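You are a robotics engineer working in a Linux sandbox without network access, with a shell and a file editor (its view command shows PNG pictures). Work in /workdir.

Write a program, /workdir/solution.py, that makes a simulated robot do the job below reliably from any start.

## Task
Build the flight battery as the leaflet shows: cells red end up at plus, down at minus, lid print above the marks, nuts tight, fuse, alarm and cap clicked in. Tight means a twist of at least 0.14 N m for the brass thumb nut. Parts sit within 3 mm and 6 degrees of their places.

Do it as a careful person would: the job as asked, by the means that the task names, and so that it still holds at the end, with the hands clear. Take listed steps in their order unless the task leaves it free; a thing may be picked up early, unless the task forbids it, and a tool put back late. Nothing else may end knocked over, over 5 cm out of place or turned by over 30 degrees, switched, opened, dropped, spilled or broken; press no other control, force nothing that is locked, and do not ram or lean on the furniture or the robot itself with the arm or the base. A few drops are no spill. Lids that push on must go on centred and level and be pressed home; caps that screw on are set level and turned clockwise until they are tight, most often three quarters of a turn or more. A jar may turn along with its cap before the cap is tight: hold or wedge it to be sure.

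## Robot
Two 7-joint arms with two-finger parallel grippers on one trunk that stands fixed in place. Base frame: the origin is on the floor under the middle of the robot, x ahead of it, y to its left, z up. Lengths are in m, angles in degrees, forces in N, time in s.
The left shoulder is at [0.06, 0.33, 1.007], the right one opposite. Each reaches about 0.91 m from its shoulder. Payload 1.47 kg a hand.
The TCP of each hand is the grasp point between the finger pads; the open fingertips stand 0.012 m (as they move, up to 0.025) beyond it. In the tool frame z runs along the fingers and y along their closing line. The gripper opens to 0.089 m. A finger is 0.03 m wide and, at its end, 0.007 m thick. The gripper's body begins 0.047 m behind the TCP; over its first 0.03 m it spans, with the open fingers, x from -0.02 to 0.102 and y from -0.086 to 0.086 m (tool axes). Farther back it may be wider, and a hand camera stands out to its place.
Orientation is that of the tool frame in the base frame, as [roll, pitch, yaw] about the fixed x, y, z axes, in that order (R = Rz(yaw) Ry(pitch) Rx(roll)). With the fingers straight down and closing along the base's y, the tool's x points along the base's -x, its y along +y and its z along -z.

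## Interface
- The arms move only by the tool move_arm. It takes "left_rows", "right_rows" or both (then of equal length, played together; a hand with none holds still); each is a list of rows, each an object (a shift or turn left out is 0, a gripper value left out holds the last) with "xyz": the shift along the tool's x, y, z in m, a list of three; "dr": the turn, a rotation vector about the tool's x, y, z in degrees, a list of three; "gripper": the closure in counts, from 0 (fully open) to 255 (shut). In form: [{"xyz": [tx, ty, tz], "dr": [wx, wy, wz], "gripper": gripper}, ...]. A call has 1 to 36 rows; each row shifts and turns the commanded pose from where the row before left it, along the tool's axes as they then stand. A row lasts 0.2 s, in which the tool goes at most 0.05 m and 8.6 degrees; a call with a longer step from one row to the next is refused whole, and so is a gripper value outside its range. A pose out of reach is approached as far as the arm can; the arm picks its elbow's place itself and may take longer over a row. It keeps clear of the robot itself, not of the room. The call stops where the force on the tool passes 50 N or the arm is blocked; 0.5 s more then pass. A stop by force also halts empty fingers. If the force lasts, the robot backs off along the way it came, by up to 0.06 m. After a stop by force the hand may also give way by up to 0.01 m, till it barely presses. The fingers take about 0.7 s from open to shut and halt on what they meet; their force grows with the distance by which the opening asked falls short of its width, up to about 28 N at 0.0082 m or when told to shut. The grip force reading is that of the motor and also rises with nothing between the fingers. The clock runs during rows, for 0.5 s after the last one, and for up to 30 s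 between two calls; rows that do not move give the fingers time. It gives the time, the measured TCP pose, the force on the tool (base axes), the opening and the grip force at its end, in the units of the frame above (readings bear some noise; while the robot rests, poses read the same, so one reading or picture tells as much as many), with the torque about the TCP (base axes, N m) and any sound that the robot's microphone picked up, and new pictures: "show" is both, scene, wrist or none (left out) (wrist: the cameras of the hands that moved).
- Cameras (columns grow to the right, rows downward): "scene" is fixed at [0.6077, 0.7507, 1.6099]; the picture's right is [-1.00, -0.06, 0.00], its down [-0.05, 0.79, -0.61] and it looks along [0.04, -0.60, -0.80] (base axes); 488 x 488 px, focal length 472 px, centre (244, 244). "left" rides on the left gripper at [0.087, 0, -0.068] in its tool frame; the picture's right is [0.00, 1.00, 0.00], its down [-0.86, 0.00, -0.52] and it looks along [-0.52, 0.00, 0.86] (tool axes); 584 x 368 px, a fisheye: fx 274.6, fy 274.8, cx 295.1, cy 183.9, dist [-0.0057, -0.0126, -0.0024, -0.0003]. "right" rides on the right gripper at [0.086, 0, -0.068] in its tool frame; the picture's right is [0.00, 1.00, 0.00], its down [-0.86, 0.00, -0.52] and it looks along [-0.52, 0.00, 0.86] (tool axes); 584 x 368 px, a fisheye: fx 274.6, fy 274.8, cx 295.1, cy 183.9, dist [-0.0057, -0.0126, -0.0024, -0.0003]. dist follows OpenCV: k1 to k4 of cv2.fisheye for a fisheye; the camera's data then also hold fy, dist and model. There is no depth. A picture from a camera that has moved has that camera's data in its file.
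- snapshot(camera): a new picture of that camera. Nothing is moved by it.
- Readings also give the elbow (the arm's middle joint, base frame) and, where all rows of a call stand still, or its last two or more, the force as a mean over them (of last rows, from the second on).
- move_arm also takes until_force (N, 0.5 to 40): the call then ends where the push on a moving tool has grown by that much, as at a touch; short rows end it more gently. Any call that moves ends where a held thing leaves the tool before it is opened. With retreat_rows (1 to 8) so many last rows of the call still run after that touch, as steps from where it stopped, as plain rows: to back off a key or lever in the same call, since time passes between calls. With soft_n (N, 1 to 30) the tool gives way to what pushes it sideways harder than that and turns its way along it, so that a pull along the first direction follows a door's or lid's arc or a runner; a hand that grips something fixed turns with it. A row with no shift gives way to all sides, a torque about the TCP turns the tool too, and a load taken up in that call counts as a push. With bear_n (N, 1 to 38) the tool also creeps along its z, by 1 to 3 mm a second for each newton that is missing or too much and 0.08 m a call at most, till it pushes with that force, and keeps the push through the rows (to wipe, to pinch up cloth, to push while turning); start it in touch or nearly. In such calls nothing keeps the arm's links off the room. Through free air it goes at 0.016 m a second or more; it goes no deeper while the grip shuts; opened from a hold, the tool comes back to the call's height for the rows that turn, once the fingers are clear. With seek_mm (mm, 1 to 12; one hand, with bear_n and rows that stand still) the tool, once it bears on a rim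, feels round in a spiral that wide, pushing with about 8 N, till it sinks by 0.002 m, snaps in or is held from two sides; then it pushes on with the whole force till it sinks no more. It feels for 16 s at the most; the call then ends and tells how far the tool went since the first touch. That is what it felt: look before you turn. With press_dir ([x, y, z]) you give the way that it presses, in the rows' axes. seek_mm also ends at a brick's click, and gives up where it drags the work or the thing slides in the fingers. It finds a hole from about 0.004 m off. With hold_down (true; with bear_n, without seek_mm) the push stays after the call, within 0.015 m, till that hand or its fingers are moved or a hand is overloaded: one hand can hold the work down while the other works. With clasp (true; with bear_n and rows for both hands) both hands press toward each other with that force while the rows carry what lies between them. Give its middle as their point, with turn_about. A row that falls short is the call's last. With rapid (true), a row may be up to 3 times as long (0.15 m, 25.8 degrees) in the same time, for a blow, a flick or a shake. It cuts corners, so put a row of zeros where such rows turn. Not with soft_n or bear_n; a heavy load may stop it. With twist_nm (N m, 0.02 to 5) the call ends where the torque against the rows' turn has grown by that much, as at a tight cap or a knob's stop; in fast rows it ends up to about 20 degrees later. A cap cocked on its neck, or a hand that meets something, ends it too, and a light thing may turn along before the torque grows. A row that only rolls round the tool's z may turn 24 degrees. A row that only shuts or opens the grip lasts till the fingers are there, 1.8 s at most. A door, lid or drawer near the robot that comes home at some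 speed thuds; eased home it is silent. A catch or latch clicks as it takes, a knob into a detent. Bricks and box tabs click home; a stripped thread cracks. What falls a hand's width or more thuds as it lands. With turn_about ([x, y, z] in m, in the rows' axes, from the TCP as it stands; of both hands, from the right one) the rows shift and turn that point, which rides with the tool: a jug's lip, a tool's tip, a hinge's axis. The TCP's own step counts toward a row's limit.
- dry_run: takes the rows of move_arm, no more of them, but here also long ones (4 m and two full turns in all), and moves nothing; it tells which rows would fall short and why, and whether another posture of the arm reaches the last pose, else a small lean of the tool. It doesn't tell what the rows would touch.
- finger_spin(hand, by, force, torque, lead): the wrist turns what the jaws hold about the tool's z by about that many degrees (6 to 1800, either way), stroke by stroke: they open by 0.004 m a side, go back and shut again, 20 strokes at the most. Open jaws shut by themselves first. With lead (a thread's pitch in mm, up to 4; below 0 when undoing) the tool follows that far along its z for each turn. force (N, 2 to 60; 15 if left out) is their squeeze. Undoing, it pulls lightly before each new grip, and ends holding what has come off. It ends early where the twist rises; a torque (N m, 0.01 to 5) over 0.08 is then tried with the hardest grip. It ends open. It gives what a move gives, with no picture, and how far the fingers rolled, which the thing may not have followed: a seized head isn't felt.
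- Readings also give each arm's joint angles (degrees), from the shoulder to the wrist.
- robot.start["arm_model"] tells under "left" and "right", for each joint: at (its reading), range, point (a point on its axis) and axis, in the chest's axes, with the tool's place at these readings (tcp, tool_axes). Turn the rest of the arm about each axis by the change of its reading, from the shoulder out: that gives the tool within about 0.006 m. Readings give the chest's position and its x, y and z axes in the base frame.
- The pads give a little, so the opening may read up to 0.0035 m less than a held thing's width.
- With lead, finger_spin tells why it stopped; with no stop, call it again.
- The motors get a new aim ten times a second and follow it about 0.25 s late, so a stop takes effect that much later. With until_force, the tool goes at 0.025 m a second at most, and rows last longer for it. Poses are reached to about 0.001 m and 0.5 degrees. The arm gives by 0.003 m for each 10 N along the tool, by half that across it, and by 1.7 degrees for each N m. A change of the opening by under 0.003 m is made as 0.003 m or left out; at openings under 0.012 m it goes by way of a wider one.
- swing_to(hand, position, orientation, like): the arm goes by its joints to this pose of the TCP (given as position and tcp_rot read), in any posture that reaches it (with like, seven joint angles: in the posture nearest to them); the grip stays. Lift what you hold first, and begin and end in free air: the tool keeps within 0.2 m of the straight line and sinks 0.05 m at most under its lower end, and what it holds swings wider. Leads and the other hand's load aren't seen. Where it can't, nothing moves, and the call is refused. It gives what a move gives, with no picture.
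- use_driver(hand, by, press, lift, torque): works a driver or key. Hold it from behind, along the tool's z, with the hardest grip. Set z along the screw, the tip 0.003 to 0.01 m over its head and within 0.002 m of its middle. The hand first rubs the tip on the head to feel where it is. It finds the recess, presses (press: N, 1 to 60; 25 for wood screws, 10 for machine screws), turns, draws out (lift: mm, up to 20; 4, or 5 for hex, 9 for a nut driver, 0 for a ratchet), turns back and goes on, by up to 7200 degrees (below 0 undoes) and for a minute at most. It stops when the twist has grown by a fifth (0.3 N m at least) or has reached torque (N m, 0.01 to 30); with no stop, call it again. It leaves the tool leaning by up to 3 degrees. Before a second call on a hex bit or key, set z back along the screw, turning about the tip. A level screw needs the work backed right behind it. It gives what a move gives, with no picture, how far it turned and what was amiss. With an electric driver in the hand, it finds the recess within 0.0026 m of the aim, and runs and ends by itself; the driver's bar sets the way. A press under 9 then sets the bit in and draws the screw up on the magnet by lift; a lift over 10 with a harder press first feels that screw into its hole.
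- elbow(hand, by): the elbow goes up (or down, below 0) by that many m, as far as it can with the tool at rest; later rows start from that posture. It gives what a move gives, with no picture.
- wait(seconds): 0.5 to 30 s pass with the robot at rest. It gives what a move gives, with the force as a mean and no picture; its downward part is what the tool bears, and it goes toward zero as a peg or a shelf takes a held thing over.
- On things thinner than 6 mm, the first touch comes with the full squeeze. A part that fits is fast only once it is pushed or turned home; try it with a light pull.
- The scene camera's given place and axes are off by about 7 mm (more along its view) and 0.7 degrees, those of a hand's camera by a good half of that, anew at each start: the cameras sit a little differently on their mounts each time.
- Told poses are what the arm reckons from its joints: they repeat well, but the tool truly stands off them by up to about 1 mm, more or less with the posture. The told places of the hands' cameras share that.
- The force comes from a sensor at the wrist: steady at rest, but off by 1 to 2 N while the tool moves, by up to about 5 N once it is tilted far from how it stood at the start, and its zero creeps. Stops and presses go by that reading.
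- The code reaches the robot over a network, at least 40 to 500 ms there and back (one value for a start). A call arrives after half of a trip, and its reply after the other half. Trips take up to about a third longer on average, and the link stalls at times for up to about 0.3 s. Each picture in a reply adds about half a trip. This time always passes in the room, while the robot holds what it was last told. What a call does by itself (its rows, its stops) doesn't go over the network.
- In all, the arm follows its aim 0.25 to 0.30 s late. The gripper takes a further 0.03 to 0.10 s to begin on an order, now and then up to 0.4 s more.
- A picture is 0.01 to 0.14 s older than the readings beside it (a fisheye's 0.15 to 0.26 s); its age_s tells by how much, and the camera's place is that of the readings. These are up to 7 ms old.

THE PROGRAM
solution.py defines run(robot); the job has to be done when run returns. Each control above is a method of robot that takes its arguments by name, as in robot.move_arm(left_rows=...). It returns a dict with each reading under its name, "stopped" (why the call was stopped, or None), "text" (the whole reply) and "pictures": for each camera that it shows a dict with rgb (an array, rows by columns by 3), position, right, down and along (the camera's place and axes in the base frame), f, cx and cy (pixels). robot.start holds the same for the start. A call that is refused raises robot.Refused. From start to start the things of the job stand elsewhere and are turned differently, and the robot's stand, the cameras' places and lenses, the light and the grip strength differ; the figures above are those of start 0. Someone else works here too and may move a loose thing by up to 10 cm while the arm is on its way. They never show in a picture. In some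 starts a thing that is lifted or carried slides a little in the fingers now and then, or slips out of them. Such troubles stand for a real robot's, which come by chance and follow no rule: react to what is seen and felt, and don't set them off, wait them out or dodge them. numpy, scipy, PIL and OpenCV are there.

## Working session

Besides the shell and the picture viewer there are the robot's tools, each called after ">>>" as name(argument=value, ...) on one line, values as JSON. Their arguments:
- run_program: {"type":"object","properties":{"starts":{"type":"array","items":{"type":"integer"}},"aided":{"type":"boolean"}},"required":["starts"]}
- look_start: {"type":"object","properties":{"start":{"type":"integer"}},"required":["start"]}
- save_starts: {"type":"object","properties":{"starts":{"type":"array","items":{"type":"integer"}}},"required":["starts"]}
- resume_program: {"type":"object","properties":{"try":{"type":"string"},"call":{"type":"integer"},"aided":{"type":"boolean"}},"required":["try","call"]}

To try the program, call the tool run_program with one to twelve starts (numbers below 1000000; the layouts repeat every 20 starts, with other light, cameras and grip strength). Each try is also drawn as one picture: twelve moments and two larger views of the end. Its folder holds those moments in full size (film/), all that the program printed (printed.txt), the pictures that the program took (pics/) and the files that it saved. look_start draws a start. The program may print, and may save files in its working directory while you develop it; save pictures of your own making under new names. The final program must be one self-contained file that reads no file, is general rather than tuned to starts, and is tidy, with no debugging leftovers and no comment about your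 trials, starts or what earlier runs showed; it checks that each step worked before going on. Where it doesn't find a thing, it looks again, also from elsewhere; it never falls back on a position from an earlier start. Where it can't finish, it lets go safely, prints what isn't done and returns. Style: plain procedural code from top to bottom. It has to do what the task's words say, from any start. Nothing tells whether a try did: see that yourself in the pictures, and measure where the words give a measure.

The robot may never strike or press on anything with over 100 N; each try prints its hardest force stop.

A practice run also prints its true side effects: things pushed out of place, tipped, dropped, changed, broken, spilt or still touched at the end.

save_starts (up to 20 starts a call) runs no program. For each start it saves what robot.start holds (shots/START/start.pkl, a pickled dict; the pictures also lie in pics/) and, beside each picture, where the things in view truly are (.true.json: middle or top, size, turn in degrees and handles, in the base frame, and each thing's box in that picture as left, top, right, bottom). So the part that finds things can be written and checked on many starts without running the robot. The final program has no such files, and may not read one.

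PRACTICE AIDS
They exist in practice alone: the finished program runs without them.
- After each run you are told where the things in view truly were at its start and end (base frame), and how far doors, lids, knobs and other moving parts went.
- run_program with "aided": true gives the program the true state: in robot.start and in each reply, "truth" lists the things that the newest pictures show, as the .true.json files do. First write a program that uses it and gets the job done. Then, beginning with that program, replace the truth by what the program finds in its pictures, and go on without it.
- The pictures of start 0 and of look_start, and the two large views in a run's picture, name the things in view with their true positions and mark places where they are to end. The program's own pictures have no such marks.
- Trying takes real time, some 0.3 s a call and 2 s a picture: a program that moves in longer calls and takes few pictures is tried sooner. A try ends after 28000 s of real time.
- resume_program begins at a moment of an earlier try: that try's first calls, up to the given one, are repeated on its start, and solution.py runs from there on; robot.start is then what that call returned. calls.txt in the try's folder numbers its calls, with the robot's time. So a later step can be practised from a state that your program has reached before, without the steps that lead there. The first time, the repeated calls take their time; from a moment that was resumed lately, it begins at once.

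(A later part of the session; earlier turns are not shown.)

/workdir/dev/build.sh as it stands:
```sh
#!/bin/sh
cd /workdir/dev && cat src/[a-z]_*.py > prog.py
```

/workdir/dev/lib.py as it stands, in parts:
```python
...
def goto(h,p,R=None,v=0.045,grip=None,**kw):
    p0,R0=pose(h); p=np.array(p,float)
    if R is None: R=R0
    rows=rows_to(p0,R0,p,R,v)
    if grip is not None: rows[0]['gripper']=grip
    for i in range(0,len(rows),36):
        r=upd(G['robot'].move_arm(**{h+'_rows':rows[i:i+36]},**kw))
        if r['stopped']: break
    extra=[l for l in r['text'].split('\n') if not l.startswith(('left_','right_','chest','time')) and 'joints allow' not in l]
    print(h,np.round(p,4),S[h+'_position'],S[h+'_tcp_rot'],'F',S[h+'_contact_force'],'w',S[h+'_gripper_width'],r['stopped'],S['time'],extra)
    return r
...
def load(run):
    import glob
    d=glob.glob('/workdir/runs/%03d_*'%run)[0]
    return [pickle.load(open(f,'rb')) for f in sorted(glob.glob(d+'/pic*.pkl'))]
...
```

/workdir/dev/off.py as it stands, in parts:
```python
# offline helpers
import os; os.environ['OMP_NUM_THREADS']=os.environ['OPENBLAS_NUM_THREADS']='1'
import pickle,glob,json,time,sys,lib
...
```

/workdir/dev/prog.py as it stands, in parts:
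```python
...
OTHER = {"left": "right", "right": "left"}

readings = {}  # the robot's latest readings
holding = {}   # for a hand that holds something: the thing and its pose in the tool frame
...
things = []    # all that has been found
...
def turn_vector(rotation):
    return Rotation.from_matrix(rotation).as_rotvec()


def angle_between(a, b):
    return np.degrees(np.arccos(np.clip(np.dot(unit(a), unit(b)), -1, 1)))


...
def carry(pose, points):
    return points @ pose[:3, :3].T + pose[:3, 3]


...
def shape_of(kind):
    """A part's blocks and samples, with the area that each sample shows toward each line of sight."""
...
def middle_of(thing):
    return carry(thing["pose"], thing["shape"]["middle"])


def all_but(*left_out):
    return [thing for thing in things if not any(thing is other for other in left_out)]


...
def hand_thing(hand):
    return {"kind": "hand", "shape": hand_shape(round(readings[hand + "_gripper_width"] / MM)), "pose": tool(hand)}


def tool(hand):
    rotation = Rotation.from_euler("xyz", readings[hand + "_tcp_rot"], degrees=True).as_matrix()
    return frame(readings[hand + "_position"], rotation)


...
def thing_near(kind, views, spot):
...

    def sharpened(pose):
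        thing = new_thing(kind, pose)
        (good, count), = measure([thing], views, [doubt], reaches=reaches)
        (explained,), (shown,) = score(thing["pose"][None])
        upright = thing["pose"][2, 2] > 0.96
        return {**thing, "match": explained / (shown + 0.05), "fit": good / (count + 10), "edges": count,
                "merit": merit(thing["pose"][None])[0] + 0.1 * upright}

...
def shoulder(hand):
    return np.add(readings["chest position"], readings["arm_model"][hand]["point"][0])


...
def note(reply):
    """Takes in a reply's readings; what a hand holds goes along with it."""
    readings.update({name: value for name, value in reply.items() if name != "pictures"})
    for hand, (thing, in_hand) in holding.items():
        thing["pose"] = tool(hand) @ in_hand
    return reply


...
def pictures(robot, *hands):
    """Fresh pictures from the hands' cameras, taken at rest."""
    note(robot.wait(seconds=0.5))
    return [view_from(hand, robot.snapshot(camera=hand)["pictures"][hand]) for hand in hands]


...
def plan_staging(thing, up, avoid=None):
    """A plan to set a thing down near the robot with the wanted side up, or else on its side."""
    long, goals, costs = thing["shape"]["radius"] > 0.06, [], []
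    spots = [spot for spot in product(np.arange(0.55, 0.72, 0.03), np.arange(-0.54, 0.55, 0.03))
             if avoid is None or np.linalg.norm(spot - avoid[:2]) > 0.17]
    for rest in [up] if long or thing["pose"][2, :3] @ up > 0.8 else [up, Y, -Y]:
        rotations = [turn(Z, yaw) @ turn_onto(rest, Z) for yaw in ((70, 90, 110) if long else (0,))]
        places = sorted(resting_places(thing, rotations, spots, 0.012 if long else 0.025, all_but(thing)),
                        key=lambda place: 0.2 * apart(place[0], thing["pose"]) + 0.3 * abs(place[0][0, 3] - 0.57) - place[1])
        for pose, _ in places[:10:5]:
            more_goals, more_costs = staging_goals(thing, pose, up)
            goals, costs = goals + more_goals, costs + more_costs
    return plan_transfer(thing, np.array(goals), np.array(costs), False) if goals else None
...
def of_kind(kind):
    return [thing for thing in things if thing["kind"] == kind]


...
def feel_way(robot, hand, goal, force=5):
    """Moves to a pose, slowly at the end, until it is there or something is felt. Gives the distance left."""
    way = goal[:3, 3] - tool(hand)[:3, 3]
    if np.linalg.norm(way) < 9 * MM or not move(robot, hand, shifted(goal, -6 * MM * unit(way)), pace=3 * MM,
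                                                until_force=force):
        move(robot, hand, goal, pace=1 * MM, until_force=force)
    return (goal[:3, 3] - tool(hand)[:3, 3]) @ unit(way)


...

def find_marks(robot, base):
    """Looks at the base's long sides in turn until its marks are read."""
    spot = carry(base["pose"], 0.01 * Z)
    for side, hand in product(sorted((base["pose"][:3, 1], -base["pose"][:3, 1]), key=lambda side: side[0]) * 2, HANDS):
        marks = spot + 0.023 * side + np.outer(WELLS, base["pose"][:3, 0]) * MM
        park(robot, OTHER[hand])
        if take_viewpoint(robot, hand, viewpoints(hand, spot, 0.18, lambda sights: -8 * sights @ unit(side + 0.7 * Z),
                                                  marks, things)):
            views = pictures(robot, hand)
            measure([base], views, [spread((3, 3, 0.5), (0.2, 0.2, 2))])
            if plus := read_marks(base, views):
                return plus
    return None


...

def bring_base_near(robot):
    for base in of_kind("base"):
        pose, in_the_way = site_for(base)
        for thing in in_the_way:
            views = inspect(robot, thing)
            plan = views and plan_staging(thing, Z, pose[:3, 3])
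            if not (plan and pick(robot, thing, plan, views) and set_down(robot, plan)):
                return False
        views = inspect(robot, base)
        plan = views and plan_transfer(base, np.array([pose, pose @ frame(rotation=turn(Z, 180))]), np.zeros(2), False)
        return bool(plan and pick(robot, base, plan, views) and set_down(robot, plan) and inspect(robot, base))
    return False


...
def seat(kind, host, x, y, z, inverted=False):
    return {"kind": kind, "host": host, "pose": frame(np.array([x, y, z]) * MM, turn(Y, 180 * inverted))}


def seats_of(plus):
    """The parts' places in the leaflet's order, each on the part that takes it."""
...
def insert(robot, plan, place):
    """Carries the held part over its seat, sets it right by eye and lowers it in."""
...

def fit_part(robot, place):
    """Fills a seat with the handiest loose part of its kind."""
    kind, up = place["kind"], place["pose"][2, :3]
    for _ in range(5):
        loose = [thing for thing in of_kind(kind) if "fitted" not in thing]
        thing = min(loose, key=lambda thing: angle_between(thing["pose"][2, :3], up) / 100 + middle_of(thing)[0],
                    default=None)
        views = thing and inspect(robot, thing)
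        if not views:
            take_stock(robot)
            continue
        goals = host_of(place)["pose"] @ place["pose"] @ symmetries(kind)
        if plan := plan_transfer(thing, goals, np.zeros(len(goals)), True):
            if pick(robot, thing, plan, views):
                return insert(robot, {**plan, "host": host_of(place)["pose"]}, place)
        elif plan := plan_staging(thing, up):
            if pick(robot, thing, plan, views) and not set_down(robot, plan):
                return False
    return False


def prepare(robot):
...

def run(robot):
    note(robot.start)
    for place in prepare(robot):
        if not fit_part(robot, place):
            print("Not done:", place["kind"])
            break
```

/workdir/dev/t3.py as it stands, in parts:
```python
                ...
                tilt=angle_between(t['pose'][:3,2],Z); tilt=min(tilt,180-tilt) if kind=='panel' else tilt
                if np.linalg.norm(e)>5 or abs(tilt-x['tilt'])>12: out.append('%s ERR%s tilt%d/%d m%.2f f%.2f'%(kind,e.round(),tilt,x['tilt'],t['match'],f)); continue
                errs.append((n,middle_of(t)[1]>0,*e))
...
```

```bash
cd /workdir/dev; python - <<'E'
s=open('src/e_grasps.py').read()
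s=s.replace('''    for rest in [up] if long or thing["pose"][2, :3] @ up > 0.8 else [up, Y, -Y]:''','''    side = X if thing["kind"] in ("cell", "nut") else Y
    for rest in [up] if long or thing["pose"][2, :3] @ up > 0.8 else [up, side, -side]:''')
open('src/e_grasps.py','w').write(s)
s=open('src/g_task.py').read()
a=s.index('def run(robot)')
s=s[:a]+'''def build(robot, seats):
    for place in seats:
        if not any(thing.get("fitted") is place for thing in things) and not fit_part(robot, place):
            print("Not done:", place["kind"])
            break


def run(robot):
    note(robot.start)
    build(robot, prepare(robot))
'''
open('src/g_task.py','w').write(s)
E
./build.sh
cat > dbg.py <<'E'
# development wrapper: tracing, saved pictures with the model's state, checkpoints for resume_program
import os; os.environ['OMP_NUM_THREADS']=os.environ['OPENBLAS_NUM_THREADS']='1'
import sys,pickle,time,shutil,traceback,json,resource
import numpy as np, cv2
cv2.setNumThreads(1)
import prog as P
np.set_printoptions(precision=2,suppress=True,linewidth=200)
G={'calls':0,'depth':0,'view':0,'meas':0,'seats':None}
def log(*a):
    G['f'].write('%4d %4.0f '%(G['calls'],P.readings.get('time',0))+' '*G['depth']+' '.join(str(x) for x in a)+'\n'); G['f'].flush()
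def fmt(x):
    if isinstance(x,dict):
        if 'shape' in x and 'pose' in x:
            R=x['pose'][:3,:3]; return '%s%s up%s yaw%.1f'%(x['kind'],np.round(P.middle_of(x)*1000,1),np.round(R[2],2),np.degrees(np.arctan2(R[1,0],R[0,0])))+(' m%.2f f%.2f'%(x['match'],x['fit']) if 'match' in x else '')
        if 'grip' in x: g=x['grip']; return 'plan(%s c%.1f %s place lean %d open %d/%d)'%(x['hand'],x['cost'],'XYZ'[g['axis'].argmax()],P.angle_between(-(x['goal']@g['pose'])[:3,2],P.Z),x['opening']*1000,x['release']*1000)
        if 'host' in x: return 'seat(%s %s)'%(x['kind'],np.round(x['pose'][:3,3]*1000))
        return '{}'
    if isinstance(x,np.ndarray):
        if x.shape==(4,4): return 'P%s z%s x%s'%(np.round(x[:3,3]*1000,1),np.round(x[:3,2],2),np.round(x[:3,0],2))
        return str(x.tolist() if x.size<7 and x.dtype==int else np.round(x,4).tolist()) if x.size<7 else 'arr'
    if isinstance(x,(list,tuple)): return '['+','.join(fmt(y) for y in x[:7])+']'
    if isinstance(x,(float,np.floating)): return '%.4f'%x
    if isinstance(x,(str,bool,int,np.bool_)) or x is None: return str(x)
    return ''
class Robot:
    def __init__(s,r): s.r=r; s.Refused=r.Refused; s.start=r.start
    def __getattr__(s,n):
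        def call(**kw):
            G['calls']+=1
            try: r=getattr(s.r,n)(**kw)
            except s.r.Refused as e:
                G['calls']-=G.get('refused_uncounted',1); log('REFUSED',n,str(e)[:300]); raise
            if n!='snapshot':
                h=kw.get('hand') or ('left' if 'left_rows' in kw else 'right')
                extra=[l for l in r['text'].split('\n') if l and not l.startswith(('left_','right_','chest','time')) and 'joints allow' not in l]
                if r['stopped'] or extra or 'until_force' in kw or 'bear_n' in kw or n=='finger_spin' or 'gripper' in (kw.get(h+'_rows') or [{}])[0]:
                    log('.',n,h,np.round(np.array(r[h+'_position'])*1000,1),'F',r[h+'_contact_force'],'T',r[h+'_wrist_torque'],'w%.1f'%(r[h+'_gripper_width']*1000),r['stopped'] or '',' | '.join(extra)[:400])
            return r
        return call
def strip(t): return {k:v for k,v in t.items() if k!='shape'}
def trace(name,enter=True):
    f=getattr(P,name)
    def g(*a,**k):
        s='%s(%s)'%(name,' '.join(x for x in (fmt(x) for x in a) if x and x not in('{}',) and not x.startswith('[{}')))
        if name in CHECK: checkpoint(name,a)
        if enter: log('>',s)
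        G['depth']+=1; t0=time.process_time()
        try: r=f(*a,**k)
        finally: G['depth']-=1
        log('<',name if enter else s,'=',fmt(r),'%.0fs'%(time.process_time()-t0) if time.process_time()-t0>2 else '')
        return r
    setattr(P,name,g)
CHECK=('fit_part','insert','bring_base_near','find_marks','tighten','press_home','check_pack')
def checkpoint(name,a):
    shapes=[t.pop('shape') for t in P.things]
    try: pickle.dump({'things':P.things,'holding':P.holding,'mounts':P.mounts,'whites':P.whites,'readings':P.readings,'seats':G['seats'],'name':name,'args':a[1:]},open('state%04d.pkl'%G['calls'],'wb'))
    finally:
        for t,s in zip(P.things,shapes): t['shape']=s
def restore(path):
    s=pickle.load(open(path,'rb'))
    P.things[:]=s['things']
    for t in P.things: t['shape']=P.shape_of(t['kind'])
    for k in('holding','mounts','whites','readings'): getattr(P,k).clear(); getattr(P,k).update(s[k])
    G['seats']=s['seats']; return s
def patch():
    pictures,measure,build=P.pictures,P.measure,P.build
    def pics(robot,*hands):
        views=pictures(robot,*hands)
        for v in views:
            G['view']+=1; v['id']=G['view']
            pickle.dump({**{k:x for k,x in v.items() if k not in('rgb','hands')},'png':cv2.imencode('.png',v['rgb'])[1],'hands':[(h['pose'],P.readings[n+'_gripper_width']) for h,n in zip(v['hands'],(v['hand'],P.OTHER[v['hand']]))],'things':[(t['kind'],t['pose']) for t in P.things]},open('view%03d.pkl'%v['id'],'wb'))
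        log('views',[(v['id'],v['hand'][0]) for v in views]); return views
    def meas(targets,views,*a,**k):
        caller=sys._getframe(1).f_code.co_name
        if caller=='sharpened': return measure(targets,views,*a,**k)
        before=[t['pose'] for t in targets]; r=measure(targets,views,*a,**k); G['meas']+=1
        pickle.dump({'views':[v['id'] for v in views],'targets':[(t['kind'],b,t['pose']) for t,b in zip(targets,before)],'things':[(t['kind'],t['pose']) for t in P.all_but(*targets)],'args':a},open('meas%03d.pkl'%G['meas'],'wb'))
        log('measure#%d'%G['meas'],caller,'; '.join('%s %d/%d d%s r%s'%(t['kind'],*f,(P.middle_of(t)-P.carry(b,t['shape']['middle']))*1000,np.degrees(P.turn_vector(t['pose'][:3,:3]@b[:3,:3].T)).round(1)) for t,b,f in zip(targets,before,r)))
        return r
    def bld(robot,seats): G['seats']=seats; return build(robot,seats)
    P.pictures,P.measure,P.build=pics,meas,bld
    for n in open('/workdir/dev/trace.txt').read().split():
        if hasattr(P,n.lstrip('-')): trace(n.lstrip('-'),not n.startswith('-'))
    travel=P.travel
    def trav(robot,hand,goal,*a):
        r=travel(robot,hand,goal,*a)
        if not r: log('travel FAILED',hand,fmt(goal))
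        return r
    P.travel=trav
def run(robot,hook=None):
    G['f']=open('log.txt','w'); shutil.copy('/workdir/dev/prog.py','prog_used.py'); patch(); r=Robot(robot); t0=time.time()
    try:
        if hook: hook(r)
        else: P.run(r)
    except Exception: log(traceback.format_exc()); print(traceback.format_exc()[-600:])
    log('END real %.0f cpu %.0f mem %d'%(time.time()-t0,time.process_time(),resource.getrusage(resource.RUSAGE_SELF).ru_maxrss/1000))
def resume(path):
    def hook(r):
        s=restore(path); G['calls']=int(path[-8:-4]); P.note({k:v for k,v in r.start.items() if k!='arm_model'})
        if s['name'] in('bring_base_near','find_marks'):
            if s['name']=='bring_base_near': P.bring_base_near(r)
            b=P.of_kind('base')[0]; b['fitted']=None; G['seats']=P.seats_of(P.find_marks(r,b))
        elif s['name']!='fit_part' and not getattr(P,s['name'])(r,*s['args']): return
        P.build(r,G['seats'])
    return hook
E
echo "calibrate_camera take_stock -search inspect -thing_near_ pick set_down insert fit_part bring_base_near find_marks -plan_transfer -plan_staging -site_for watch align -misfit -feel_way -reach_exactly let_go tighten press_home check_pack" > trace.txt
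cat > ../solution.py <<'E'
import sys; sys.path.insert(0,'/workdir/dev')
import dbg
def run(robot): dbg.run(robot)
E
python -c "import dbg"
```

```text
(no output)
```

>>> run_program(starts=[0])

```text
start 0: the program ran to its end; ended at 1317 s after 952 calls; force stops 0; side effects: pack side1 is still touched; picture: runs/009_start0/film.png
truly, at the start (base frame, m): pack base middle [0.683, 0.018, 0.8], turned -68.0 degrees; blue cell middle [0.625, 0.528, 0.775], turned 42.0 degrees; blue cell middle [0.558, 0.271, 0.783], turned -96.0 degrees; blue cell middle [0.623, 0.264, 0.783], turned -96.0 degrees; blue cell middle [0.629, 0.324, 0.783], turned -96.0 degrees; blue cell middle [0.552, 0.211, 0.783], turned -96.0 degrees; blue cell middle [0.617, 0.205, 0.783], turned -96.0 degrees; side panel middle [0.713, 0.255, 0.793], turned -96.0 degrees; side panel middle [0.783, 0.249, 0.793], turned -96.0 degrees; cell grid middle [0.74, -0.294, 0.76], turned -92.0 degrees; copper link middle [0.699, -0.125, 0.748], turned -2.0 degrees; copper link middle [0.52, 0.017, 0.748], turned 70.0 degrees; copper link middle [0.495, -0.24, 0.748], turned 99.0 degrees; pack lid middle [0.854, -0.308, 0.756], turned 111.0 degrees; brass thumb nut middle [0.605, -0.338, 0.755], turned -132.0 degrees; brass thumb nut middle [0.546, -0.423, 0.75], turned -2.0 degrees
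truly, at the end (base frame, m): pack base middle [0.621, 0.001, 0.801], turned -87.0 degrees; blue cell middle [0.623, -0.036, 0.782], turned -106.0 degrees; blue cell middle [0.624, -0.061, 0.782], turned -63.0 degrees; blue cell middle [0.618, 0.063, 0.782], turned 162.0 degrees; side panel middle [0.72, 0.255, 0.793], turned -95.0 degrees; side panel middle [0.606, 0.025, 0.829], turned 93.0 degrees; cell grid middle [0.623, 0.001, 0.824], turned 93.0 degrees; copper link middle [0.62, 0.052, 0.825], turned -87.0 degrees; copper link middle [0.623, 0.002, 0.825], turned -88.0 degrees; copper link middle [0.625, -0.048, 0.825], turned 93.0 degrees; pack lid middle [0.855, -0.308, 0.756], turned 110.0 degrees; voltage alarm middle [0.683, -0.233, 0.755], turned 130.0 degrees; fittings board middle [0.691, -0.292, 0.748], turned -92.0 degrees; cell rack middle [0.677, 0.259, 0.755], turned -95.0 degrees; leaflet middle [1.017, 0.052, 0.873], turned -100.0 degrees
Not done: panel
```

View /workdir/runs/009_start0/film.png

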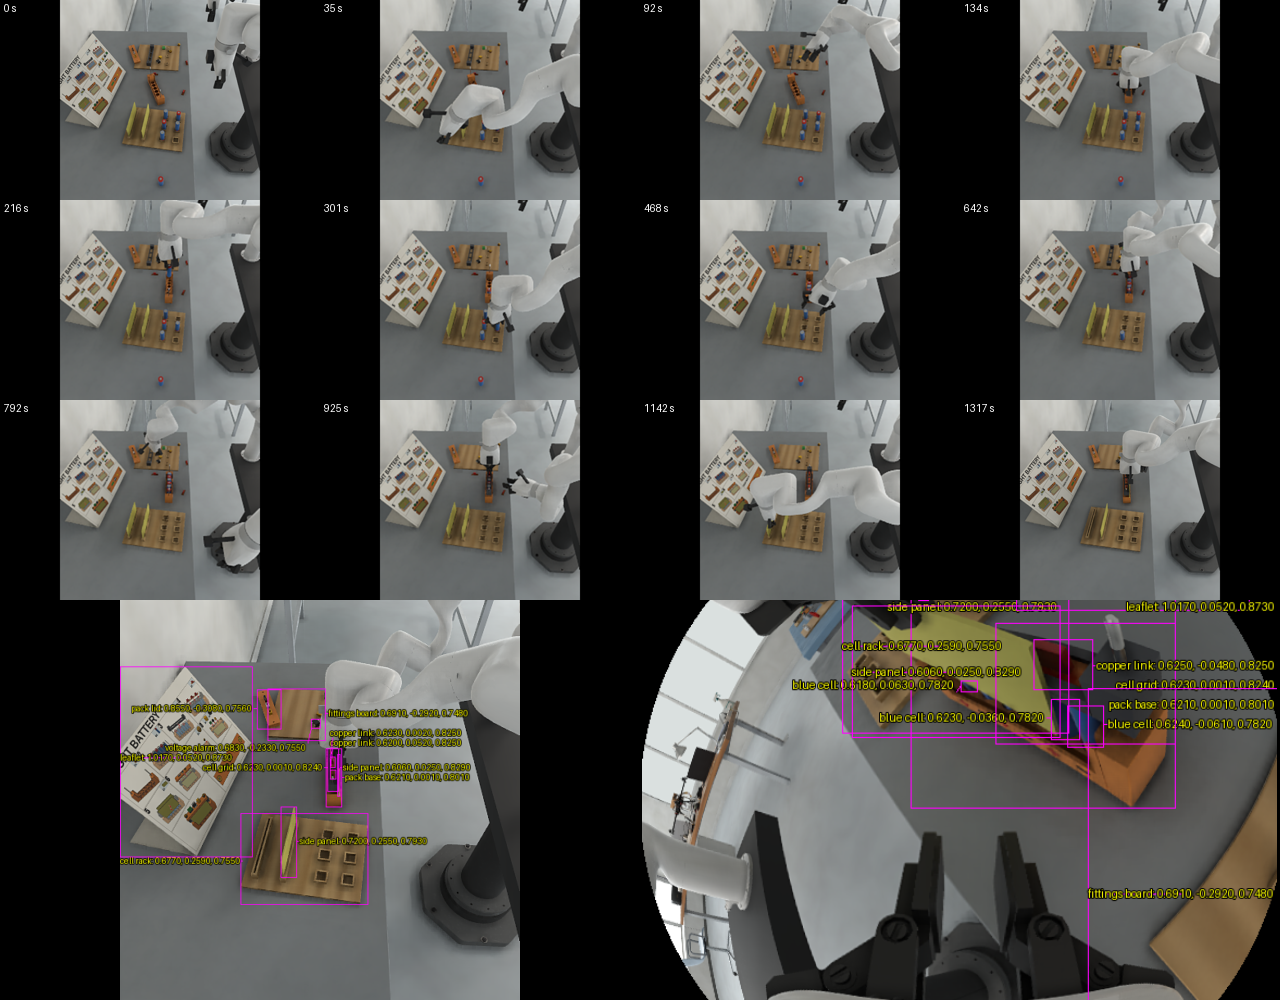

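```bash
cd /workdir/runs/009_start0; wc log.txt; grep -n "fit_part" log.txt | cut -c1-100 | grep ">"; sed -n '28,125p' log.txt | cut -c1-210; tail -1 log.txt
```

```text
  874 14540 84326 log.txt
92: 106  173 > fit_part(seat(cell [-62.   0.   4.]))
158: 175  272 > fit_part(seat(cell [-38.   0.  74.]))
221: 230  358 > fit_part(seat(cell [-12.   0.   4.]))
287: 304  456 > fit_part(seat(cell [12.  0. 74.]))
349: 370  546 > fit_part(seat(cell [38.  0.  4.]))
462: 498  701 > fit_part(seat(cell [62.  0. 74.]))
521: 549  779 > fit_part(seat(grid [ 0.  0. 69.]))
573: 607  868 > fit_part(seat(link [-50.   0.   5.]))
626: 664  952 > fit_part(seat(link [0. 0. 5.]))
674: 717 1031 > fit_part(seat(link [50.  0.  5.]))
730: 778 1120 > fit_part(seat(panel [  0. -16.   5.]))
  51   66  < search(tray [0.7, -0.35] 0.3300) = tray[ 689.9 -292.5  747. ] up[0. 0. 1.] yaw-92.2 m0.74 f0.85 
  51   66  < search(rack [0.7, 0.35] 0.3300) = rack[667.3 259.8 749.3] up[-0.    0.01  1.  ] yaw-95.6 m0.71 f0.63 
  51   66  < search(base None 0.3300) = base[682.4  18.  800. ] up[-0. -0.  1.] yaw111.9 m0.78 f0.82 
  51   66  < search(lid None 0.3300) = lid[ 854.7 -308.4  756. ] up[0.04 0.06 1.  ] yaw110.8 m0.86 f0.83 
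  51   66  < search(panel None 0.3300) = panel[713.3 255.3 793.7] up[-0.    0.03 -1.  ] yaw-95.6 m0.79 f0.52 
  51   66  < search(panel None 0.3300) = panel[782.7 248.4 795.1] up[-0.01  0.02  1.  ] yaw84.4 m0.80 f0.79 
  51   66  < search(cell None 0.3300) = cell[617.  204.3 783.3] up[-0.01 -0.01 -1.  ] yaw-94.9 m0.67 f0.71 
  51   66  < search(cell None 0.3300) = cell[628.9 324.5 782.4] up[-0.02 -0.01 -1.  ] yaw-96.0 m0.66 f0.72 
  51   66  < search(cell None 0.3300) = cell[625.1 529.4 772.4] up[ 0.02 -0.01  1.  ] yaw120.0 m0.78 f0.88 
  51   66  < search(cell None 0.3300) = cell[622.7 264.4 782.8] up[0.01 0.01 1.  ] yaw-0.0 m0.76 f0.92 
  51   66  < search(cell None 0.3300) = cell[552.4 210.1 782.1] up[0.02 0.   1.  ] yaw-84.4 m0.77 f0.87 
  51   66  < search(cell None 0.3300) = cell[558.4 270.9 782.2] up[-0.02  0.01 -1.  ] yaw-154.8 m0.60 f0.66 
  51   66  < search(grid None 0.3300) = grid[ 740.4 -287.2  759.6] up[ 0.   -0.01  1.  ] yaw87.8 m0.45 f0.62 2s
  51   66  < search(fuse None 0.3300) = fuse[ 650.  -381.2  751.1] up[-0.02 -1.    0.01] yaw-86.0 m0.77 f0.93 
  51   66  < search(cap None 0.3300) = cap[ 673.4 -279.9  752.9] up[-0.05  1.   -0.02] yaw-118.0 m0.83 f0.83 
  51   66  < search(link None 0.3300) = link[ 699.1 -125.   748. ] up[-0.01 -0.01  1.  ] yaw178.2 m0.84 f0.89 
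  51   66  < search(link None 0.3300) = link[520.5  16.9 748. ] up[ 0. -0.  1.] yaw70.0 m0.81 f0.89 
  51   66  < search(link None 0.3300) = link[ 494.9 -241.   748. ] up[-0.01 -0.01  1.  ] yaw99.4 m0.76 f0.83 
  51   66  < search(nut None 0.3300) = nut[ 605.1 -339.1  753.9] up[ 0.02 -0.01  1.  ] yaw48.2 m0.80 f0.77 
  51   66  < search(nut None 0.3300) = nut[ 545.9 -423.5  747.4] up[ 1.   -0.04 -0.01] yaw-163.1 m0.70 f0.73 
  51   66  < search(alarm None 0.3300) = alarm[ 682.6 -233.9  754.1] up[0.01 1.   0.  ] yaw130.1 m0.52 f0.81 
  51   66  measure#1 take_stock tray 2006/2198 d[-0.16 -0.04 -0.02] r[ 0.  0. -0.]; rack 2833/3814 d[ 0.48  0.11 -0.1 ] r[0.1 0.2 0. ]
  51   66 < take_stock = None 15s
  51   66 > bring_base_near()
  51   66  < site_for(base[682.4  18.  800. ] up[-0. -0.  1.] yaw111.9 m0.78 f0.82) = [P[605.   0. 740.] z[0. 0. 1.] x[0. 1. 0.],[]] 
  51   66  > inspect(base[682.4  18.  800. ] up[-0. -0.  1.] yaw111.9 m0.78 f0.82)
  52   66   . move_arm left [ 420.   500.  1000.1] F [0.1, -0.1, 0.2] T [0.03, 0.02, -0.01] w88.8  
  56   86   views [(15, 'l')]
  61   95   views [(16, 'l')]
  66  102   views [(17, 'l')]
  66  102  < inspect = [{},{},{}] 
  66  102  < plan_transfer(base[682.2  17.7 800.1] up[0. 0. 1.] yaw-68.1 m0.78 f0.82 arr [0.0, 0.0] False) = plan(left c0.7 Y place lean 0 open 58/58) 4s
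  66  102  > pick(base[682.2  17.7 800.1] up[0. 0. 1.] yaw-68.1 m0.78 f0.82 plan(left c0.7 Y place lean 0 open 58/58))
  67  102   . move_arm left [704.7  61.3 873. ] F [0.1, 0.2, 0.2] T [0.0, -0.03, -0.01] w88.8  
  72  114   views [(18, 'l')]
  72  114   measure#2 pick base 311/379 d[ 0.42 -0.39  0.41] r[-0.3  0.  -0.2]
  72  114   measure#3 pick base 1719/2084 d[ 0.4  -0.43  0.31] r[-0.2 -0.  -0.2]
  73  114   . move_arm left [669.8  47.4 823.7] F [0.0, -0.2, 0.1] T [0.05, 0.0, -0.01] w58.0  
  75  117    . move_arm left [669.9  48.4 779.2] F [0.2, -0.1, 0.2] T [0.03, 0.04, 0.0] w58.0  
  76  120    . move_arm left [671.   48.1 774.2] F [0.1, 0.0, 0.1] T [0.01, 0.02, 0.0] w58.0  
  76  122   < feel_way(left P[670.5  47.8 773.9] z[ 0. -0. -1.] x[-0.37  0.93 -0.  ]) = 0.0003 
  77  122   . move_arm left [671.   48.  774.4] F [0.2, -0.5, 1.7] T [0.26, 0.14, 0.01] w42.0  
  79  126  < pick = True 
  79  126  > set_down(plan(left c0.7 Y place lean 0 open 58/58))
  82  129   views [(19, 'l')]
  82  129   measure#4 set_down base 86/157 d[ 0.23 -0.59  0.1 ] r[ 0.2 -0.5 -0.3]
  83  129    . move_arm left [604.7  34.3 780. ] F [-0.2, 0.1, -1.2] T [0.04, -0.02, 0.0] w42.0  
  84  132    . move_arm left [605.4  32.8 774.8] F [0.2, 0.0, -0.3] T [0.08, -0.03, 0.05] w42.0  
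  84  134   < feel_way(left P[604.3  33.5 773.4] z[-0.01 -0.   -1.  ] x[-0.01  1.   -0.  ] 4) = 0.0014 
  84  134   > let_go(left 0.0580)
  85  134    . move_arm left [604.6  32.6 773.8] F [0.0, -0.2, 0.0] T [0.04, 0.0, 0.0] w57.6  
  86  137   < let_go = True 
  86  137  < set_down = True 
  86  137  > inspect(base[605.9  -0.8 800.8] up[-0. -0.  1.] yaw-90.3 m0.78 f0.82)
  89  143   . move_arm right [ 420.2 -499.5  999.8] F [0.0, -0.1, 0.1] T [0.02, 0.02, 0.02] w88.3  
  92  148   views [(20, 'r')]
  96  154   views [(21, 'r')]
 101  162   views [(22, 'r')]
 101  162  < inspect = [{},{},{}] 
 101  162 < bring_base_near = True 7s
 101  162 > find_marks(base[605.2  -0.2 799.9] up[0. 0. 1.] yaw-89.9 m0.78 f0.82)
 106  173  views [(23, 'l')]
 106  173  measure#5 find_marks base 315/511 d[0.63 0.48 0.49] r[-0.   0.3 -0. ]
 106  173 < find_marks = [True,False,True,False,True,False] 
 106  173 > fit_part(seat(cell [-62.   0.   4.]))
 106  173  > inspect(cell[552.4 210.1 782.1] up[0.02 0.   1.  ] yaw-84.4 m0.77 f0.87)
 107  173   . move_arm left [569.5 -14.1 839.8] F [0.0, 0.1, 0.0] T [0.01, 0.01, -0.02] w88.3  
 110  179   views [(24, 'l')]
 114  186   views [(25, 'l')]
 114  186  < inspect = [{},{}] 
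 114  186  < plan_transfer(cell[552. 210. 783.] up[-0.  0.  1.] yaw91.4 m0.77 f0.87 arr arr True) = plan(left c0.1 Y place lean 0 open 37/37) 2s
 114  186  > pick(cell[552. 210. 783.] up[-0.  0.  1.] yaw91.4 m0.77 f0.87 plan(left c0.1 Y place lean 0 open 37/37))
 115  186   . move_arm left [519.3 215.5 850.2] F [0.0, 0.2, 0.1] T [0.0, -0.03, -0.01] w88.3  
 119  197   views [(26, 'l')]
 119  197   measure#6 pick cell 225/246 d[ 0.02 -0.1   0.49] r[-0.5  0.8 -0. ]
 119  197   measure#7 pick cell 645/743 d[0.22 0.03 0.74] r[-0.1  0.1 -0. ]
 120  197   . move_arm left [551.7 210.4 876.7] F [0.1, -0.1, 0.0] T [0.02, 0.02, 0.0] w37.6  
 122  199    . move_arm left [552.7 210.2 833.3] F [-0.1, 0.2, 0.2] T [0.0, 0.0, 0.01] w37.6  
 123  202    . move_arm left [551.9 209.8 827.7] F [-0.1, 0.1, -0.1] T [0.0, -0.01, 0.01] w37.6  
 123  204   < feel_way(left P[552.3 210.2 827.7] z[-0. -0. -1.] x[-0.87 -0.5   0.  ]) = -0.0000 
 124  204   . move_arm left [551.7 209.7 827.7] F [-0.3, 0.1, 0.1] T [0.0, -0.02, 0.01] w20.8  
 126  209  < pick = True 
 126  209  > insert(plan(left c0.1 Y place lean 0 open 37/37) seat(cell [-62.   0.   4.]))
 129  218   > watch(left seat(cell [-62.   0.   4.]) P[-62.5   0.    4. ] z[-0.  0.  1.] x[ 0.97  0.26 -0.  ])
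 130  221   < watch = True 
 130  221   > align(left seat(cell [-62.   0.   4.]) P[-62.5   0.    4. ] z[-0.  0.  1.] x[ 0.97  0.26 -0.  ] 0.0820 [left,right])
 133  222    views [(27, 'l'), (28, 'r')]
 133  222    measure#8 measure_fit cell 290/396 d[ 0.33  0.22 -0.49] r[-0.1 -0.7  0. ]; base 746/876 d[-0.91 -0.24  0.38] r[ 0.2  0.1 -0.2]
 133  222    < misfit(cell[606.5  62.7 866.4] up[0.01 0.01 1.  ] yaw-75.3 m0.77 f0.87 P[605.2  62.5 826.8] z[ 0. -0.  1.] x[ 0.26 -0.97 -0.  ]) = 0.0019 
 136  226    < reach_exactly(left P[605.6  62.9 906.2] z[-0.02  0.   -1.  ] x[-0.26  0.97  0.01]) = True 
 139  228    views [(29, 'l'), (30, 'r')]
 139  228    measure#9 measure_fit cell 321/412 d[-0.02 -0.13 -0.16] r[ 0.  -0.1 -0. ]; base 632/777 d[ 0.15 -0.17 -0.17] r[0. 0. 0.]
 139  228    < misfit(cell[605.3  62.6 861.9] up[-0.01 -0.    1.  ] yaw-75.3 m0.77 f0.87 P[605.3  62.4 826.7] z[ 0. -0.  1.] x[ 0.26 -0.97 -0.  ]) = 0.0004 
 142  232    < reach_exactly(left P[605.8  62.8 906.3] z[-0.02  0.   -1.  ] x[-0.26  0.97  0.01]) = True 
 142  232   < align = True 
 143  232    . move_arm left [605.8  63.8 899.9] F [-0.1, 0.0, -0.7] T [0.01, -0.01, 0.01] w20.8  
 143  234   < feel_way(left P[605.8  62.8 900.3] z[-0.02  0.   -1.  ] x[-0.26  0.97  0.01]) = -0.0003 
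 144  234    . move_arm left [605.5  61.9 847.2] F [-0.2, 0.0, -0.9] T [0.01, -0.03, 0.01] w20.8  
 952 1317 END real 731 cpu 88 mem 162
```

```bash
cd /workdir/runs/009_start0; cat > /workdir/dev/brief.sh <<'E'
#!/bin/bash
# brief.sh log from to
sed -n "${2:-1},${3:-9999}p" $1 | grep -v "views \[\|< align\|> align\|watch\|let_go\|> inspect\|< inspect = \[\|> pick\|< pick = True\|reach_exactly\|w88\|> insert" | sed -E 's/misfit\(.*\) = /misfit /; s/feel_way\((left|right) P(\[[^]]*\]).*\) =/feel \2/; s/ m0\.[0-9]+ f0\.[0-9]+//g; s/ +/ /g; s/ T \[[^]]*\]//; s/measure_fit //; s/move_arm //; s/ arr arr (True|False)//' | cut -c1-${4:-190}
E
chmod +x /workdir/dev/brief.sh; /workdir/dev/brief.sh log.txt 125 157; echo; /workdir/dev/brief.sh log.txt 349 461
```

```text
 144 234 . left [605.5 61.9 847.2] F [-0.2, 0.0, -0.9] w20.8 
 145 238 . left [605.7 62.9 841.8] F [-0.2, 0.1, -0.7] w20.8 
 145 240 < feel [605.5 62.9 841.3] 0.0005 
 148 241 measure#10 cell 272/321 d[-0.01 0.24 -0.18] r[ 1.6 0.3 -0. ]; base 536/654 d[ 0.2 -0.02 0.75] r[-0.1 0. 0.1]
 148 241 < misfit 0.0010 
 154 248 measure#11 cell 276/327 d[0.22 0.05 0.11] r[ 0.1 0.2 -0. ]; base 585/703 d[ 0.23 -0. 0.14] r[-0.1 0. 0.1]
 154 248 < misfit 0.0003 
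 158 252 . left [604.5 64. 837.7] F [0.1, 0.2, -1.2] w20.8 stopped in row 4 (left hand): the force on the tool changed by as much as was asked; the commanded pose now lies on the row's line,
 158 253 < feel [605.1 64.1 822. ] 0.0157 
 162 256 measure#12 cell 282/327 d[-0.04 0.56 -0.07] r[ 0.8 0.3 -0. ]; base 534/656 d[-0.29 -0.33 0.1 ] r[-0. -0. 0.1]
 162 256 < misfit 0.0012 
 168 261 measure#13 cell 290/333 d[-0.28 0.19 0.07] r[0.1 0.3 0. ]; base 578/708 d[-0.17 0.07 0.35] r[-0.1 -0.1 0. ]
 168 261 < misfit 0.0006 
 172 265 . left [603.9 63.8 828.6] F [-0.2, 0.5, -0.7] w20.8 
 173 267 . left [604.3 63.3 825.7] F [-0.6, 0.2, 0.3] w20.8 stopped in row 7 (left hand): the force on the tool changed by as much as was asked; the commanded pose now lies on the row's line
 173 269 < feel [604.2 63.8 822.3] 0.0034 
 174 269 . left [604.3 63.3 825.6] F [-0.3, 0.2, 0.0] w36.7 
 175 272 < insert = True 
 175 272 < fit_part = True 5s

 370 546 > fit_part(seat(cell [38. 0. 4.]))
 381 564 < plan_transfer(cell[625.6 526.9 774. ] up[-0. 0. 1.] yaw-96.0) = plan(left c0.1 Y place lean 0 open 37/37) 
 385 569 measure#38 pick cell 240/273 d[-0.09 1.57 -0.81] r[0.1 0.3 0. ]
 385 569 measure#39 pick cell 697/822 d[-0.07 1.36 -0.54] r[ 0.1 0.1 -0. ]
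 386 569 . left [625.8 526.6 868. ] F [-0.2, -0.1, -0.4] w37.2 
 388 571 . left [625.4 527.8 823.2] F [-0.1, 0.1, -0.4] w37.2 
 389 574 . left [625.3 529. 817.2] F [-0.1, 0.1, -0.2] w37.2 
 389 576 < feel [625.6 528. 817.5] -0.0003 
 390 576 . left [625.1 528.8 818.4] F [-0.1, -0.1, -0.2] w20.4 
 399 594 measure#40 cell 324/421 d[-0.14 0.68 1.84] r[-0.2 0.1 0. ]; base 546/665 d[-0.23 -0. 0.46] r[-0. 0. -0.]
 399 594 < misfit 0.0014 
 405 600 measure#41 cell 316/419 d[0.02 0.14 0.84] r[-0.5 -0.2 -0. ]; base 474/649 d[ 0.06 -0.01 0.45] r[ 0. -0.3 0.1]
 405 600 < misfit 0.0008 
 411 605 measure#42 cell 290/416 d[-0.15 0.26 0.42] r[-0.2 -0. -0. ]; base 404/571 d[-0.02 0.17 -0.63] r[-0.1 -0.1 0.1]
 411 605 < misfit 0.0005 
 415 609 . left [604.6 -42.9 897.4] F [-0.2, 0.1, -0.8] w20.4 
 415 611 < feel [604.9 -43. 898. ] -0.0006 
 416 611 . left [605.6 -43.7 845.7] F [-0.3, 0.2, -0.7] w20.4 
 417 615 . left [604.6 -42.5 838.7] F [-0.5, 0.1, -0.9] w20.4 
 417 618 < feel [605.1 -42.4 839. ] -0.0003 
 420 619 measure#43 cell 211/356 d[0.05 0.27 0.25] r[-0.6 -0. -0. ]; base 346/487 d[-0.23 -0.23 0.07] r[ 0.2 0. -0. ]
 420 619 < misfit 0.0009 
 426 624 measure#44 cell 224/356 d[-0.17 0.47 0.39] r[0.4 0.1 0. ]; base 298/419 d[ 0.08 -0.18 0.09] r[ 0.1 -0. 0. ]
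 426 624 < misfit 0.0006 
 430 628 . left [605. -43.3 824.6] F [-0.5, 1.4, 0.1] w20.4 
 431 630 . left [605.2 -43.7 824.6] F [-0.1, 1.0, -0.1] w20.4 stopped in row 6 (left hand): the force on the tool changed by as much as was asked; the commanded pose now lies on the row's li
 431 632 < feel [605.1 -43.5 818.3] 0.0063 
 435 634 measure#45 cell 222/355 d[ 0.01 -0.11 0.26] r[ 0. -0. -0.]; base 343/476 d[-0.03 -0.15 0.33] r[ 0.1 -0. -0.1]
 435 634 < misfit 0.0005 
 439 639 . left [605.6 -44.3 824.6] F [-1.0, 0.6, 1.0] w20.4 
 440 640 . left [605.2 -44. 824.6] F [-0.4, 0.2, 0.2] w20.4 stopped in row 6 (left hand): the force on the tool changed by as much as was asked; the commanded pose now lies on the row's line
 440 642 < feel [605. -43.6 818.3] 0.0063 
 444 645 measure#46 cell 209/354 d[0.12 0.11 0.32] r[-0.3 -0. -0. ]; base 326/477 d[ 0.27 -0.07 -0.1 ] r[-0. 0. 0.]
 444 645 < misfit 0.0008 
 450 650 measure#47 cell 206/353 d[ 0.03 -0.25 0.29] r[-0.9 -0.1 -0. ]; base 339/476 d[ 0.12 -0.16 0.02] r[0. 0.2 0. ]
 450 650 < misfit 0.0007 
 454 654 . left [605.4 -45. 824.9] F [-0.6, -1.0, 1.6] w20.4 
 455 656 . left [605.6 -44.8 824.9] F [-0.4, -0.5, 0.6] w20.4 stopped in row 5 (left hand): the force on the tool changed by as much as was asked; the commanded pose now lies on the row's li
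 455 658 < feel [605.4 -44.5 817.5] 0.0074 
 459 661 measure#48 cell 210/350 d[-0.2 0.62 0.71] r[-0. -0.1 -0. ]; base 339/474 d[-0.11 -0.18 -0.07] r[ 0.1 -0.1 0.1]
 459 661 < misfit 0.0016 
 465 666 measure#49 cell 230/348 d[-0.2 0.51 0.35] r[ 0.3 -0.2 -0. ]; base 295/411 d[ 0.06 0.06 -0.26] r[-0. 0.1 0. ]
 465 666 < misfit 0.0012 
 471 671 measure#50 cell 244/353 d[-0.08 0.26 0.02] r[0.4 0.1 0. ]; base 275/406 d[ 0.31 -0.09 -0.23] r[-0. 0.1 0. ]
 471 671 < misfit 0.0011 
 477 677 measure#51 cell 245/351 d[ 0.01 -0.03 0.22] r[-0.7 0.3 0. ]; base 276/409 d[ 0.16 0.15 -0.07] r[-0. -0. 0.]
 477 677 < misfit 0.0010 
 481 681 . left [606.8 -45.2 831.9] F [-0.3, 0.1, -0.8] w20.4 stopped in row 4 (left hand): the force on the tool changed by as much as was asked; the commanded pose now lies on the row's li
 481 682 < feel [606.3 -45.9 815.6] 0.0163 
 485 684 measure#52 cell 182/340 d[ 0.55 -1.27 0.31] r[-3.6 -1.5 0. ]; base 268/396 d[ 0.14 -0.1 0.34] r[ 0. -0.1 0.1]
 485 684 < misfit 0.0039 
 491 690 measure#53 cell 179/349 d[ 0.01 0.04 -0.48] r[ 0. -0.1 -0. ]; base 270/388 d[ 0.11 -0.09 -0.2 ] r[-0.1 -0. 0. ]
 491 690 < misfit 0.0007 
 495 694 . left [607.3 -46.8 821.5] F [-0.3, 1.9, -0.5] w20.4 
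 496 695 . left [607.3 -46.9 817.2] F [-0.2, 1.9, -0.6] w20.4 stopped in row 7 (left hand): the force on the tool changed by as much as was asked; the commanded pose now lies on the row's li
 496 698 < feel [607.1 -47.3 815.5] 0.0017 
 497 698 . left [606.5 -48.2 817.4] F [-0.2, -0.1, -0.5] w37.6 
 498 701 < insert = True 3s
 498 701 < fit_part = True 5s
```

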